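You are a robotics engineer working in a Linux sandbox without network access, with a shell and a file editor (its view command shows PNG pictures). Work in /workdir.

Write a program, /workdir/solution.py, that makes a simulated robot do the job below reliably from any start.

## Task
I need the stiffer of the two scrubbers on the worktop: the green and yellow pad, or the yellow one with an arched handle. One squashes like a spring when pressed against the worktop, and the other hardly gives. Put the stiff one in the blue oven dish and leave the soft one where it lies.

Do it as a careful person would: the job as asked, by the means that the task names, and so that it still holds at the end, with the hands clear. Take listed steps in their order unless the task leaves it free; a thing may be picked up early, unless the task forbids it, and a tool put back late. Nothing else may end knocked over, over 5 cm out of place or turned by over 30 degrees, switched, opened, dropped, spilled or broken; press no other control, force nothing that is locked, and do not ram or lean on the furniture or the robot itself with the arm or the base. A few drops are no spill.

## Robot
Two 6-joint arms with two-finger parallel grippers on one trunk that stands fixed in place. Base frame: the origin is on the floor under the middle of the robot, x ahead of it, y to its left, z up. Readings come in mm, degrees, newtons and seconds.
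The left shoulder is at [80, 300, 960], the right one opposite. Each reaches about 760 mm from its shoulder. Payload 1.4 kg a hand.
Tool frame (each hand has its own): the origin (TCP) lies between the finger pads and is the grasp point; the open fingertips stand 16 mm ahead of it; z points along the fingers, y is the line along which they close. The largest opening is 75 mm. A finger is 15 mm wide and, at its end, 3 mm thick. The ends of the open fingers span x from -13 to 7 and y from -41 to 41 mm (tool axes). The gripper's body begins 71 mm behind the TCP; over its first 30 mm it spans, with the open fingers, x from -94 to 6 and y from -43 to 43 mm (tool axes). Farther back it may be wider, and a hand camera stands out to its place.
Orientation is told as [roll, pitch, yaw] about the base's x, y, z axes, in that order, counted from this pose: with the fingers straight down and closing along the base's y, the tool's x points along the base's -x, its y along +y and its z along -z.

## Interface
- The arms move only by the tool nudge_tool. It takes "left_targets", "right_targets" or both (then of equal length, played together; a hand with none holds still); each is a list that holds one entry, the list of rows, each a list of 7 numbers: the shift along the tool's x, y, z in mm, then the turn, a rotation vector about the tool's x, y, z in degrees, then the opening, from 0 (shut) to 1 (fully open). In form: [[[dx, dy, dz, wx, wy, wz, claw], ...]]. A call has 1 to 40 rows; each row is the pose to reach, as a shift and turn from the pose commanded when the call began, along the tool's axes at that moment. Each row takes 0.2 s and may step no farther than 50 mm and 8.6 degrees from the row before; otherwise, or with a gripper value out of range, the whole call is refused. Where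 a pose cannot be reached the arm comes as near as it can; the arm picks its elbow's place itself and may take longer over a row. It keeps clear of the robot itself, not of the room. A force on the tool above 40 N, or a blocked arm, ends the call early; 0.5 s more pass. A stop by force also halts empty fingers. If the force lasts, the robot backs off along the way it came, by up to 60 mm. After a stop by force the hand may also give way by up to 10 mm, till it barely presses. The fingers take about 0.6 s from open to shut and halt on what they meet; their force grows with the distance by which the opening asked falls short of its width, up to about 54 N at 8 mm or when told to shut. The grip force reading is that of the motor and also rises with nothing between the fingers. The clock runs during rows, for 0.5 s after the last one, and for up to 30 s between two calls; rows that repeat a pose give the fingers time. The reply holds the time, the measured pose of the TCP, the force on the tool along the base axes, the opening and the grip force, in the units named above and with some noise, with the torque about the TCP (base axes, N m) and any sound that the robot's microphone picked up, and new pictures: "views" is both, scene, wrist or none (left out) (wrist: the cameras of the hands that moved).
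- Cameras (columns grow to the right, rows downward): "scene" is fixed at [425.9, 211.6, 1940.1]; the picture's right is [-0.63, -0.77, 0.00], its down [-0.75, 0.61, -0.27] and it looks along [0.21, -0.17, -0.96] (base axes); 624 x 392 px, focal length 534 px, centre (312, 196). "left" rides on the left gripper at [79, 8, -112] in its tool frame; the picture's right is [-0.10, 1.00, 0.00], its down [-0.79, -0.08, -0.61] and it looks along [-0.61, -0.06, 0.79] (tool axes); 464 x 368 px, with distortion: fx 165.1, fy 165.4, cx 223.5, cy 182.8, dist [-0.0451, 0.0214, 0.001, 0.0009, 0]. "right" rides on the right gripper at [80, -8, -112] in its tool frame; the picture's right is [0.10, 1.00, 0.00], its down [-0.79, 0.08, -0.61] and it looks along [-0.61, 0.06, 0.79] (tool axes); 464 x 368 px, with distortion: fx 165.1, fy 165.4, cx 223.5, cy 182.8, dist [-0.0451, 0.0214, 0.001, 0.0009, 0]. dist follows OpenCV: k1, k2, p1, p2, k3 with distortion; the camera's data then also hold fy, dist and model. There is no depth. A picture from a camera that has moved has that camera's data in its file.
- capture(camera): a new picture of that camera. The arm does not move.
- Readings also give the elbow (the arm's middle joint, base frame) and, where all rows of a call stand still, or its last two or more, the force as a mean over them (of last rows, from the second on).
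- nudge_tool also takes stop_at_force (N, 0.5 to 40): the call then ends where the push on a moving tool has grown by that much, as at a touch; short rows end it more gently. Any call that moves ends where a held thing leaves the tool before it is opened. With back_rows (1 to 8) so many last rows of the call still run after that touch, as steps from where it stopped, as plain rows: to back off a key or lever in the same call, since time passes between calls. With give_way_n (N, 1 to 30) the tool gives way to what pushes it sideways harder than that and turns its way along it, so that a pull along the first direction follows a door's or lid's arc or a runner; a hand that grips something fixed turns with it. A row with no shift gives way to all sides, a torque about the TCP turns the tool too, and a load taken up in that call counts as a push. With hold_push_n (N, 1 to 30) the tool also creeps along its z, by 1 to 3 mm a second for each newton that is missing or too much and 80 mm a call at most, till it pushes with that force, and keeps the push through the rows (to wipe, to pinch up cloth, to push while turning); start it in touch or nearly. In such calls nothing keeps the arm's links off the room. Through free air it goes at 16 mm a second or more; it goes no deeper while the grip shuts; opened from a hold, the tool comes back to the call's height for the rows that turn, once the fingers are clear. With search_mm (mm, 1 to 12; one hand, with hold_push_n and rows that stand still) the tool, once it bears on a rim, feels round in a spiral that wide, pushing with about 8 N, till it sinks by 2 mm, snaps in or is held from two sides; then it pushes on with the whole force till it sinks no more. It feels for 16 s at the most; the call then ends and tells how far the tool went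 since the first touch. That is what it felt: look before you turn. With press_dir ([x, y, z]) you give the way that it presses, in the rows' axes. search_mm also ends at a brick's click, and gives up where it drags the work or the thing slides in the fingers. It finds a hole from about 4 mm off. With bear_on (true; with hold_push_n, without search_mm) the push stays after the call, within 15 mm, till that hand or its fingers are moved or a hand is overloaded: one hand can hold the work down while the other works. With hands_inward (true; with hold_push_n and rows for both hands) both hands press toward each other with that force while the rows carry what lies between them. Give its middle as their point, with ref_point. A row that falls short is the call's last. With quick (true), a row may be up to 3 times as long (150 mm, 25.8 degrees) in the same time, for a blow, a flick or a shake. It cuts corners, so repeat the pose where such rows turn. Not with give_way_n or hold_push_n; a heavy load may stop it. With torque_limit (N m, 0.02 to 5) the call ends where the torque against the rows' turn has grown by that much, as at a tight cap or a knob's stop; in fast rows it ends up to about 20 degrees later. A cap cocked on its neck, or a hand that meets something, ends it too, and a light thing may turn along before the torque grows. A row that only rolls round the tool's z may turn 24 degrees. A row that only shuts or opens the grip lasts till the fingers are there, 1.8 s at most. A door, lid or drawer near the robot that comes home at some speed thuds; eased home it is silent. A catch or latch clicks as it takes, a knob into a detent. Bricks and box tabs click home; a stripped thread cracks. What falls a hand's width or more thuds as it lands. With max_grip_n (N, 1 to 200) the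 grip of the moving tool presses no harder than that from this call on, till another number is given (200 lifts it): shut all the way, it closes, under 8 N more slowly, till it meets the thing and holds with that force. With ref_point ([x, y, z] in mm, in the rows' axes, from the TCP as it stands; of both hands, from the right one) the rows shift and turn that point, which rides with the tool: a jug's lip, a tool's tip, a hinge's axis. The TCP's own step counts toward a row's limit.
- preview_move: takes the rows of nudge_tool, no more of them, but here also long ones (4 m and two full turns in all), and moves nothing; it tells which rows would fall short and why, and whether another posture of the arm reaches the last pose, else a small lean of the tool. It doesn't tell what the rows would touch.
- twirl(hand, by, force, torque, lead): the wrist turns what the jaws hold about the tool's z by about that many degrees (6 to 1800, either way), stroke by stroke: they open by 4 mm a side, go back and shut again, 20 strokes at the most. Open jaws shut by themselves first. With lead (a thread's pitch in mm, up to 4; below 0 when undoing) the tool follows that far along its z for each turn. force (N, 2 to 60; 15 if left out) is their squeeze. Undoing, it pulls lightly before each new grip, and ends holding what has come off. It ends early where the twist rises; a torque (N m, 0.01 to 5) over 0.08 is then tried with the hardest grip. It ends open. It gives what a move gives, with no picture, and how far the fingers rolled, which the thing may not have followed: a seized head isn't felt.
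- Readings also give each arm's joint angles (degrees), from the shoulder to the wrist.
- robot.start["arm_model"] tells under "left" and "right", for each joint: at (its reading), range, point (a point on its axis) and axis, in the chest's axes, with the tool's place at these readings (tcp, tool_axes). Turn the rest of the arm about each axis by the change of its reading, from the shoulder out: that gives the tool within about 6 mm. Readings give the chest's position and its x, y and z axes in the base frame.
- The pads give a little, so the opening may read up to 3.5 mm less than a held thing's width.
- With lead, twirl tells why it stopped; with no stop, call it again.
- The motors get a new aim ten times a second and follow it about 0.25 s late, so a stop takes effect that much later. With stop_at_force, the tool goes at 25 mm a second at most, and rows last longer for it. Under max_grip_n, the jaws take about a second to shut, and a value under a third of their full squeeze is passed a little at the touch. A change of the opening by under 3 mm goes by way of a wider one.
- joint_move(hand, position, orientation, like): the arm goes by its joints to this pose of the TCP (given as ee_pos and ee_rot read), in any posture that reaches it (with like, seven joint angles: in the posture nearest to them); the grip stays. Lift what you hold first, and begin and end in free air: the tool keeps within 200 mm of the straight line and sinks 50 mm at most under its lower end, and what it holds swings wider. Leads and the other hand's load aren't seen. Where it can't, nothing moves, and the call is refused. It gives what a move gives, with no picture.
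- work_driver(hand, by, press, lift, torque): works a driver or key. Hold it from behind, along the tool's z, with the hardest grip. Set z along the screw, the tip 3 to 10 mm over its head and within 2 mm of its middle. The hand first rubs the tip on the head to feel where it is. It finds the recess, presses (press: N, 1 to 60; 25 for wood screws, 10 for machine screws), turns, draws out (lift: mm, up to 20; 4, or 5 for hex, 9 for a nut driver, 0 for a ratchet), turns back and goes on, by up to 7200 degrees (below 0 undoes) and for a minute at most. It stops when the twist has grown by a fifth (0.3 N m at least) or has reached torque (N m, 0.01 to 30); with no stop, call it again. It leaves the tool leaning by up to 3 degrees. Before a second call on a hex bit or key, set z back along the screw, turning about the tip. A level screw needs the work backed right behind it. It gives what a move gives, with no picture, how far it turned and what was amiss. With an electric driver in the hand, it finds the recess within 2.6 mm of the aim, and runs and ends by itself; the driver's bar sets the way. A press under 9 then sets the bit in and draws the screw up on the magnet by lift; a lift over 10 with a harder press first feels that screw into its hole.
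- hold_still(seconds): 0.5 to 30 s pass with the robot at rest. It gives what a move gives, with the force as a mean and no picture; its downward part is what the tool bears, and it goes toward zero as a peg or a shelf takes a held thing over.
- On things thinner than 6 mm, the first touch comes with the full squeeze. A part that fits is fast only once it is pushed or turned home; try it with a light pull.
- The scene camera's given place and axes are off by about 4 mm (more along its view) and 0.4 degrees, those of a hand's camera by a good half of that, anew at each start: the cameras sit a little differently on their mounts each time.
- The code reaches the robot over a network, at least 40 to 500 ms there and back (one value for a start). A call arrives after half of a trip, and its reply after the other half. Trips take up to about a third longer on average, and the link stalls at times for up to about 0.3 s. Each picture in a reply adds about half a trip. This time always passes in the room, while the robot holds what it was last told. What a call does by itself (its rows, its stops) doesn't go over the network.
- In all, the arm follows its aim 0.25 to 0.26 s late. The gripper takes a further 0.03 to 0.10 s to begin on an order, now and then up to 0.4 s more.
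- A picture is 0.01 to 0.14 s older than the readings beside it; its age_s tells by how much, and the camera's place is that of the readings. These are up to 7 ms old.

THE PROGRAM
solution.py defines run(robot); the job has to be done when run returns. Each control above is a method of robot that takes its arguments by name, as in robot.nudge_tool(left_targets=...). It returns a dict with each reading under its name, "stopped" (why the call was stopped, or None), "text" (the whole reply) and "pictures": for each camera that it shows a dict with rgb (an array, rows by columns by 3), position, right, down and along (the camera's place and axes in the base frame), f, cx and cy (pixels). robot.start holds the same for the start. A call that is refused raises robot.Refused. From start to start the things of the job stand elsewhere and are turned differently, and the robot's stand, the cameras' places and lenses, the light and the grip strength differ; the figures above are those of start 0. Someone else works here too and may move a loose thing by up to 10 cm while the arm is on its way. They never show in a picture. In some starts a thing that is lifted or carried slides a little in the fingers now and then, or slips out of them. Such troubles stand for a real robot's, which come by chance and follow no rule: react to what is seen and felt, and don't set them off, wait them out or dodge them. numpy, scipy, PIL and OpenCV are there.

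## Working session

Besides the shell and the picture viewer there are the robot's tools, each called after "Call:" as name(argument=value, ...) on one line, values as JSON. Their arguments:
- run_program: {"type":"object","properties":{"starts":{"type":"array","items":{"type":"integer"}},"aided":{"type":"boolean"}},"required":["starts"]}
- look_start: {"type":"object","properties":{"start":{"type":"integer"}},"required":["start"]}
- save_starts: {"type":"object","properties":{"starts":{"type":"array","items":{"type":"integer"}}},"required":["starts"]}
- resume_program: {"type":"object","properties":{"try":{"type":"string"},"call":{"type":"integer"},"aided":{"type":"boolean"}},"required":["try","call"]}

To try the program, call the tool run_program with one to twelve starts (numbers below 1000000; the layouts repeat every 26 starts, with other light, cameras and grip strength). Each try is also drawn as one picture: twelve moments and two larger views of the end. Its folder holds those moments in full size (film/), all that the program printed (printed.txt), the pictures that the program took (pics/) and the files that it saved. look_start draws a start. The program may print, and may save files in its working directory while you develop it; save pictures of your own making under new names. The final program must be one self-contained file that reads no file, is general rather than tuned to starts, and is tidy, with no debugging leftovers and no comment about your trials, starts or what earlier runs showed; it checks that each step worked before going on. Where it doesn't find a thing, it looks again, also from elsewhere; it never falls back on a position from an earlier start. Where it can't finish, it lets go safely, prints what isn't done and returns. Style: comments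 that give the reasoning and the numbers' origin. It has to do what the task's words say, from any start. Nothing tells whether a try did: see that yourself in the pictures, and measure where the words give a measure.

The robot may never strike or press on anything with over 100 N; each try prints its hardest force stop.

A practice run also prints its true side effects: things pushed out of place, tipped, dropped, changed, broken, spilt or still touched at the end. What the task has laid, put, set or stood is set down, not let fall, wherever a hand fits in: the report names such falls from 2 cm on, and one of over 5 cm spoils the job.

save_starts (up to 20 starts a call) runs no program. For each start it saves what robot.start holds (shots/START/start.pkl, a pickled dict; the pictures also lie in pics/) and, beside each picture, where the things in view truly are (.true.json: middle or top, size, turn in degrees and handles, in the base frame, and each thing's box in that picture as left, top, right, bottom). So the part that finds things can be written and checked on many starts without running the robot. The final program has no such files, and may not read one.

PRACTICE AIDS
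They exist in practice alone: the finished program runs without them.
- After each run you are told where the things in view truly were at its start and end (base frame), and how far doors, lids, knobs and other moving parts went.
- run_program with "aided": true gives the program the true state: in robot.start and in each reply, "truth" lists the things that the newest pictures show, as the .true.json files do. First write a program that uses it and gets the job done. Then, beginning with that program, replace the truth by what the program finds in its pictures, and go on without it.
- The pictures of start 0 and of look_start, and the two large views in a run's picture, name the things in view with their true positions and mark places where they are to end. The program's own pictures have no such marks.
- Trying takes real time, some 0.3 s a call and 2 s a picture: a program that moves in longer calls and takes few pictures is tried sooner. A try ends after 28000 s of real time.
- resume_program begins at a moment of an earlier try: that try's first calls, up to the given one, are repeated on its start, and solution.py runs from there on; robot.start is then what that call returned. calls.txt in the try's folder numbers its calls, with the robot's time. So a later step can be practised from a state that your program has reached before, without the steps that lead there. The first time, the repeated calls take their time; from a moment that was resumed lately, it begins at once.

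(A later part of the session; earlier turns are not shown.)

View /workdir/dev/a.png

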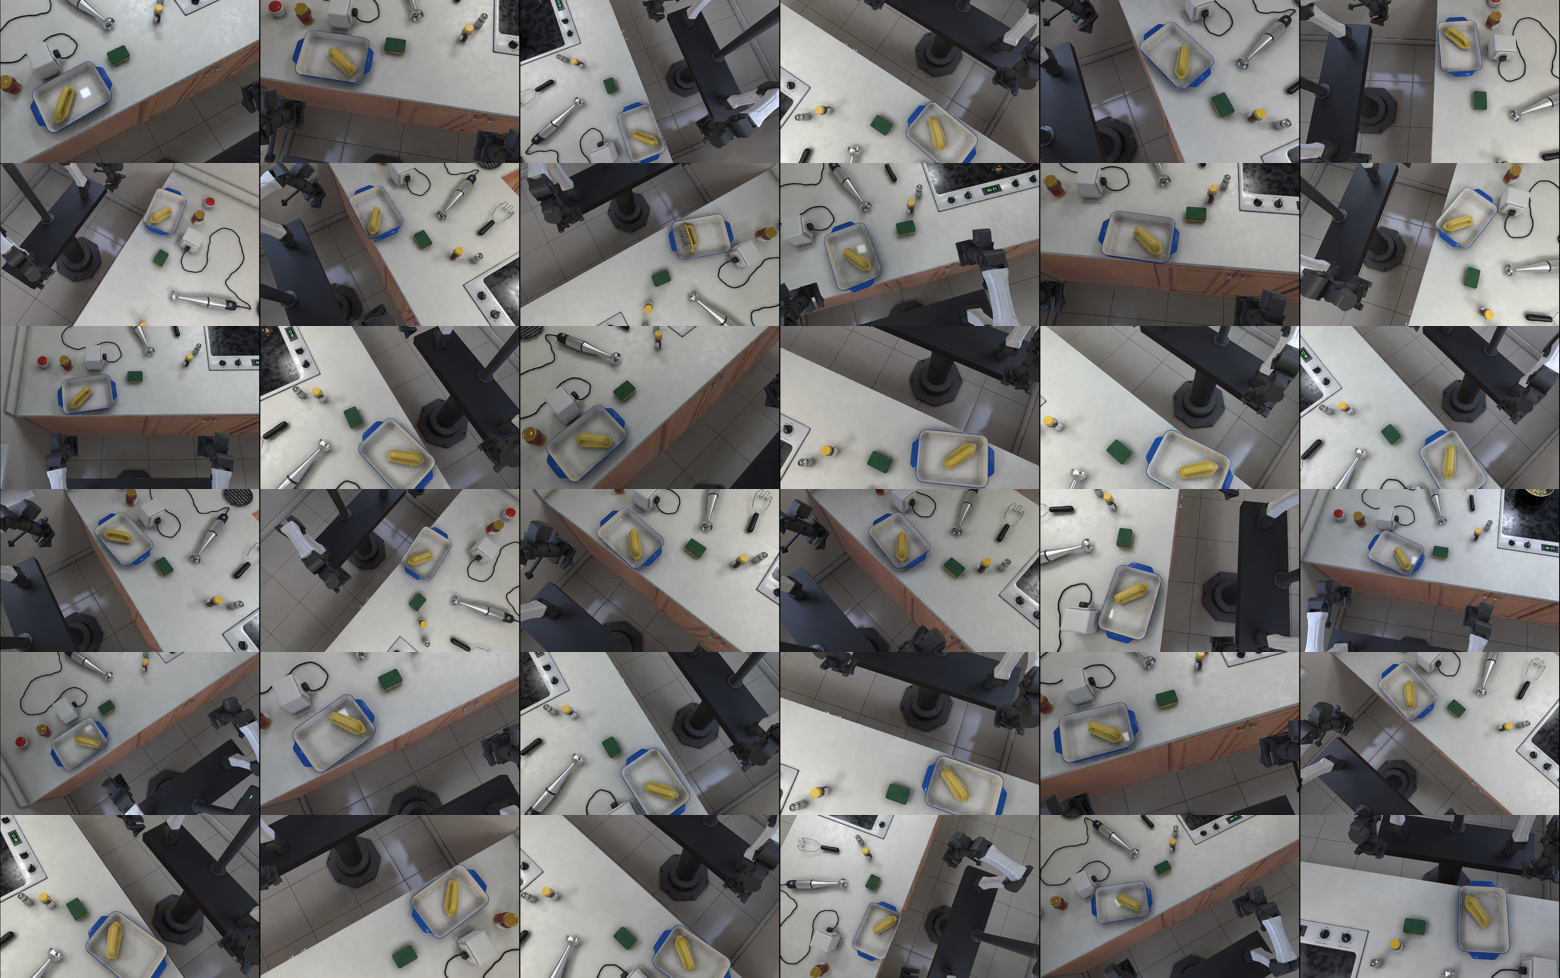

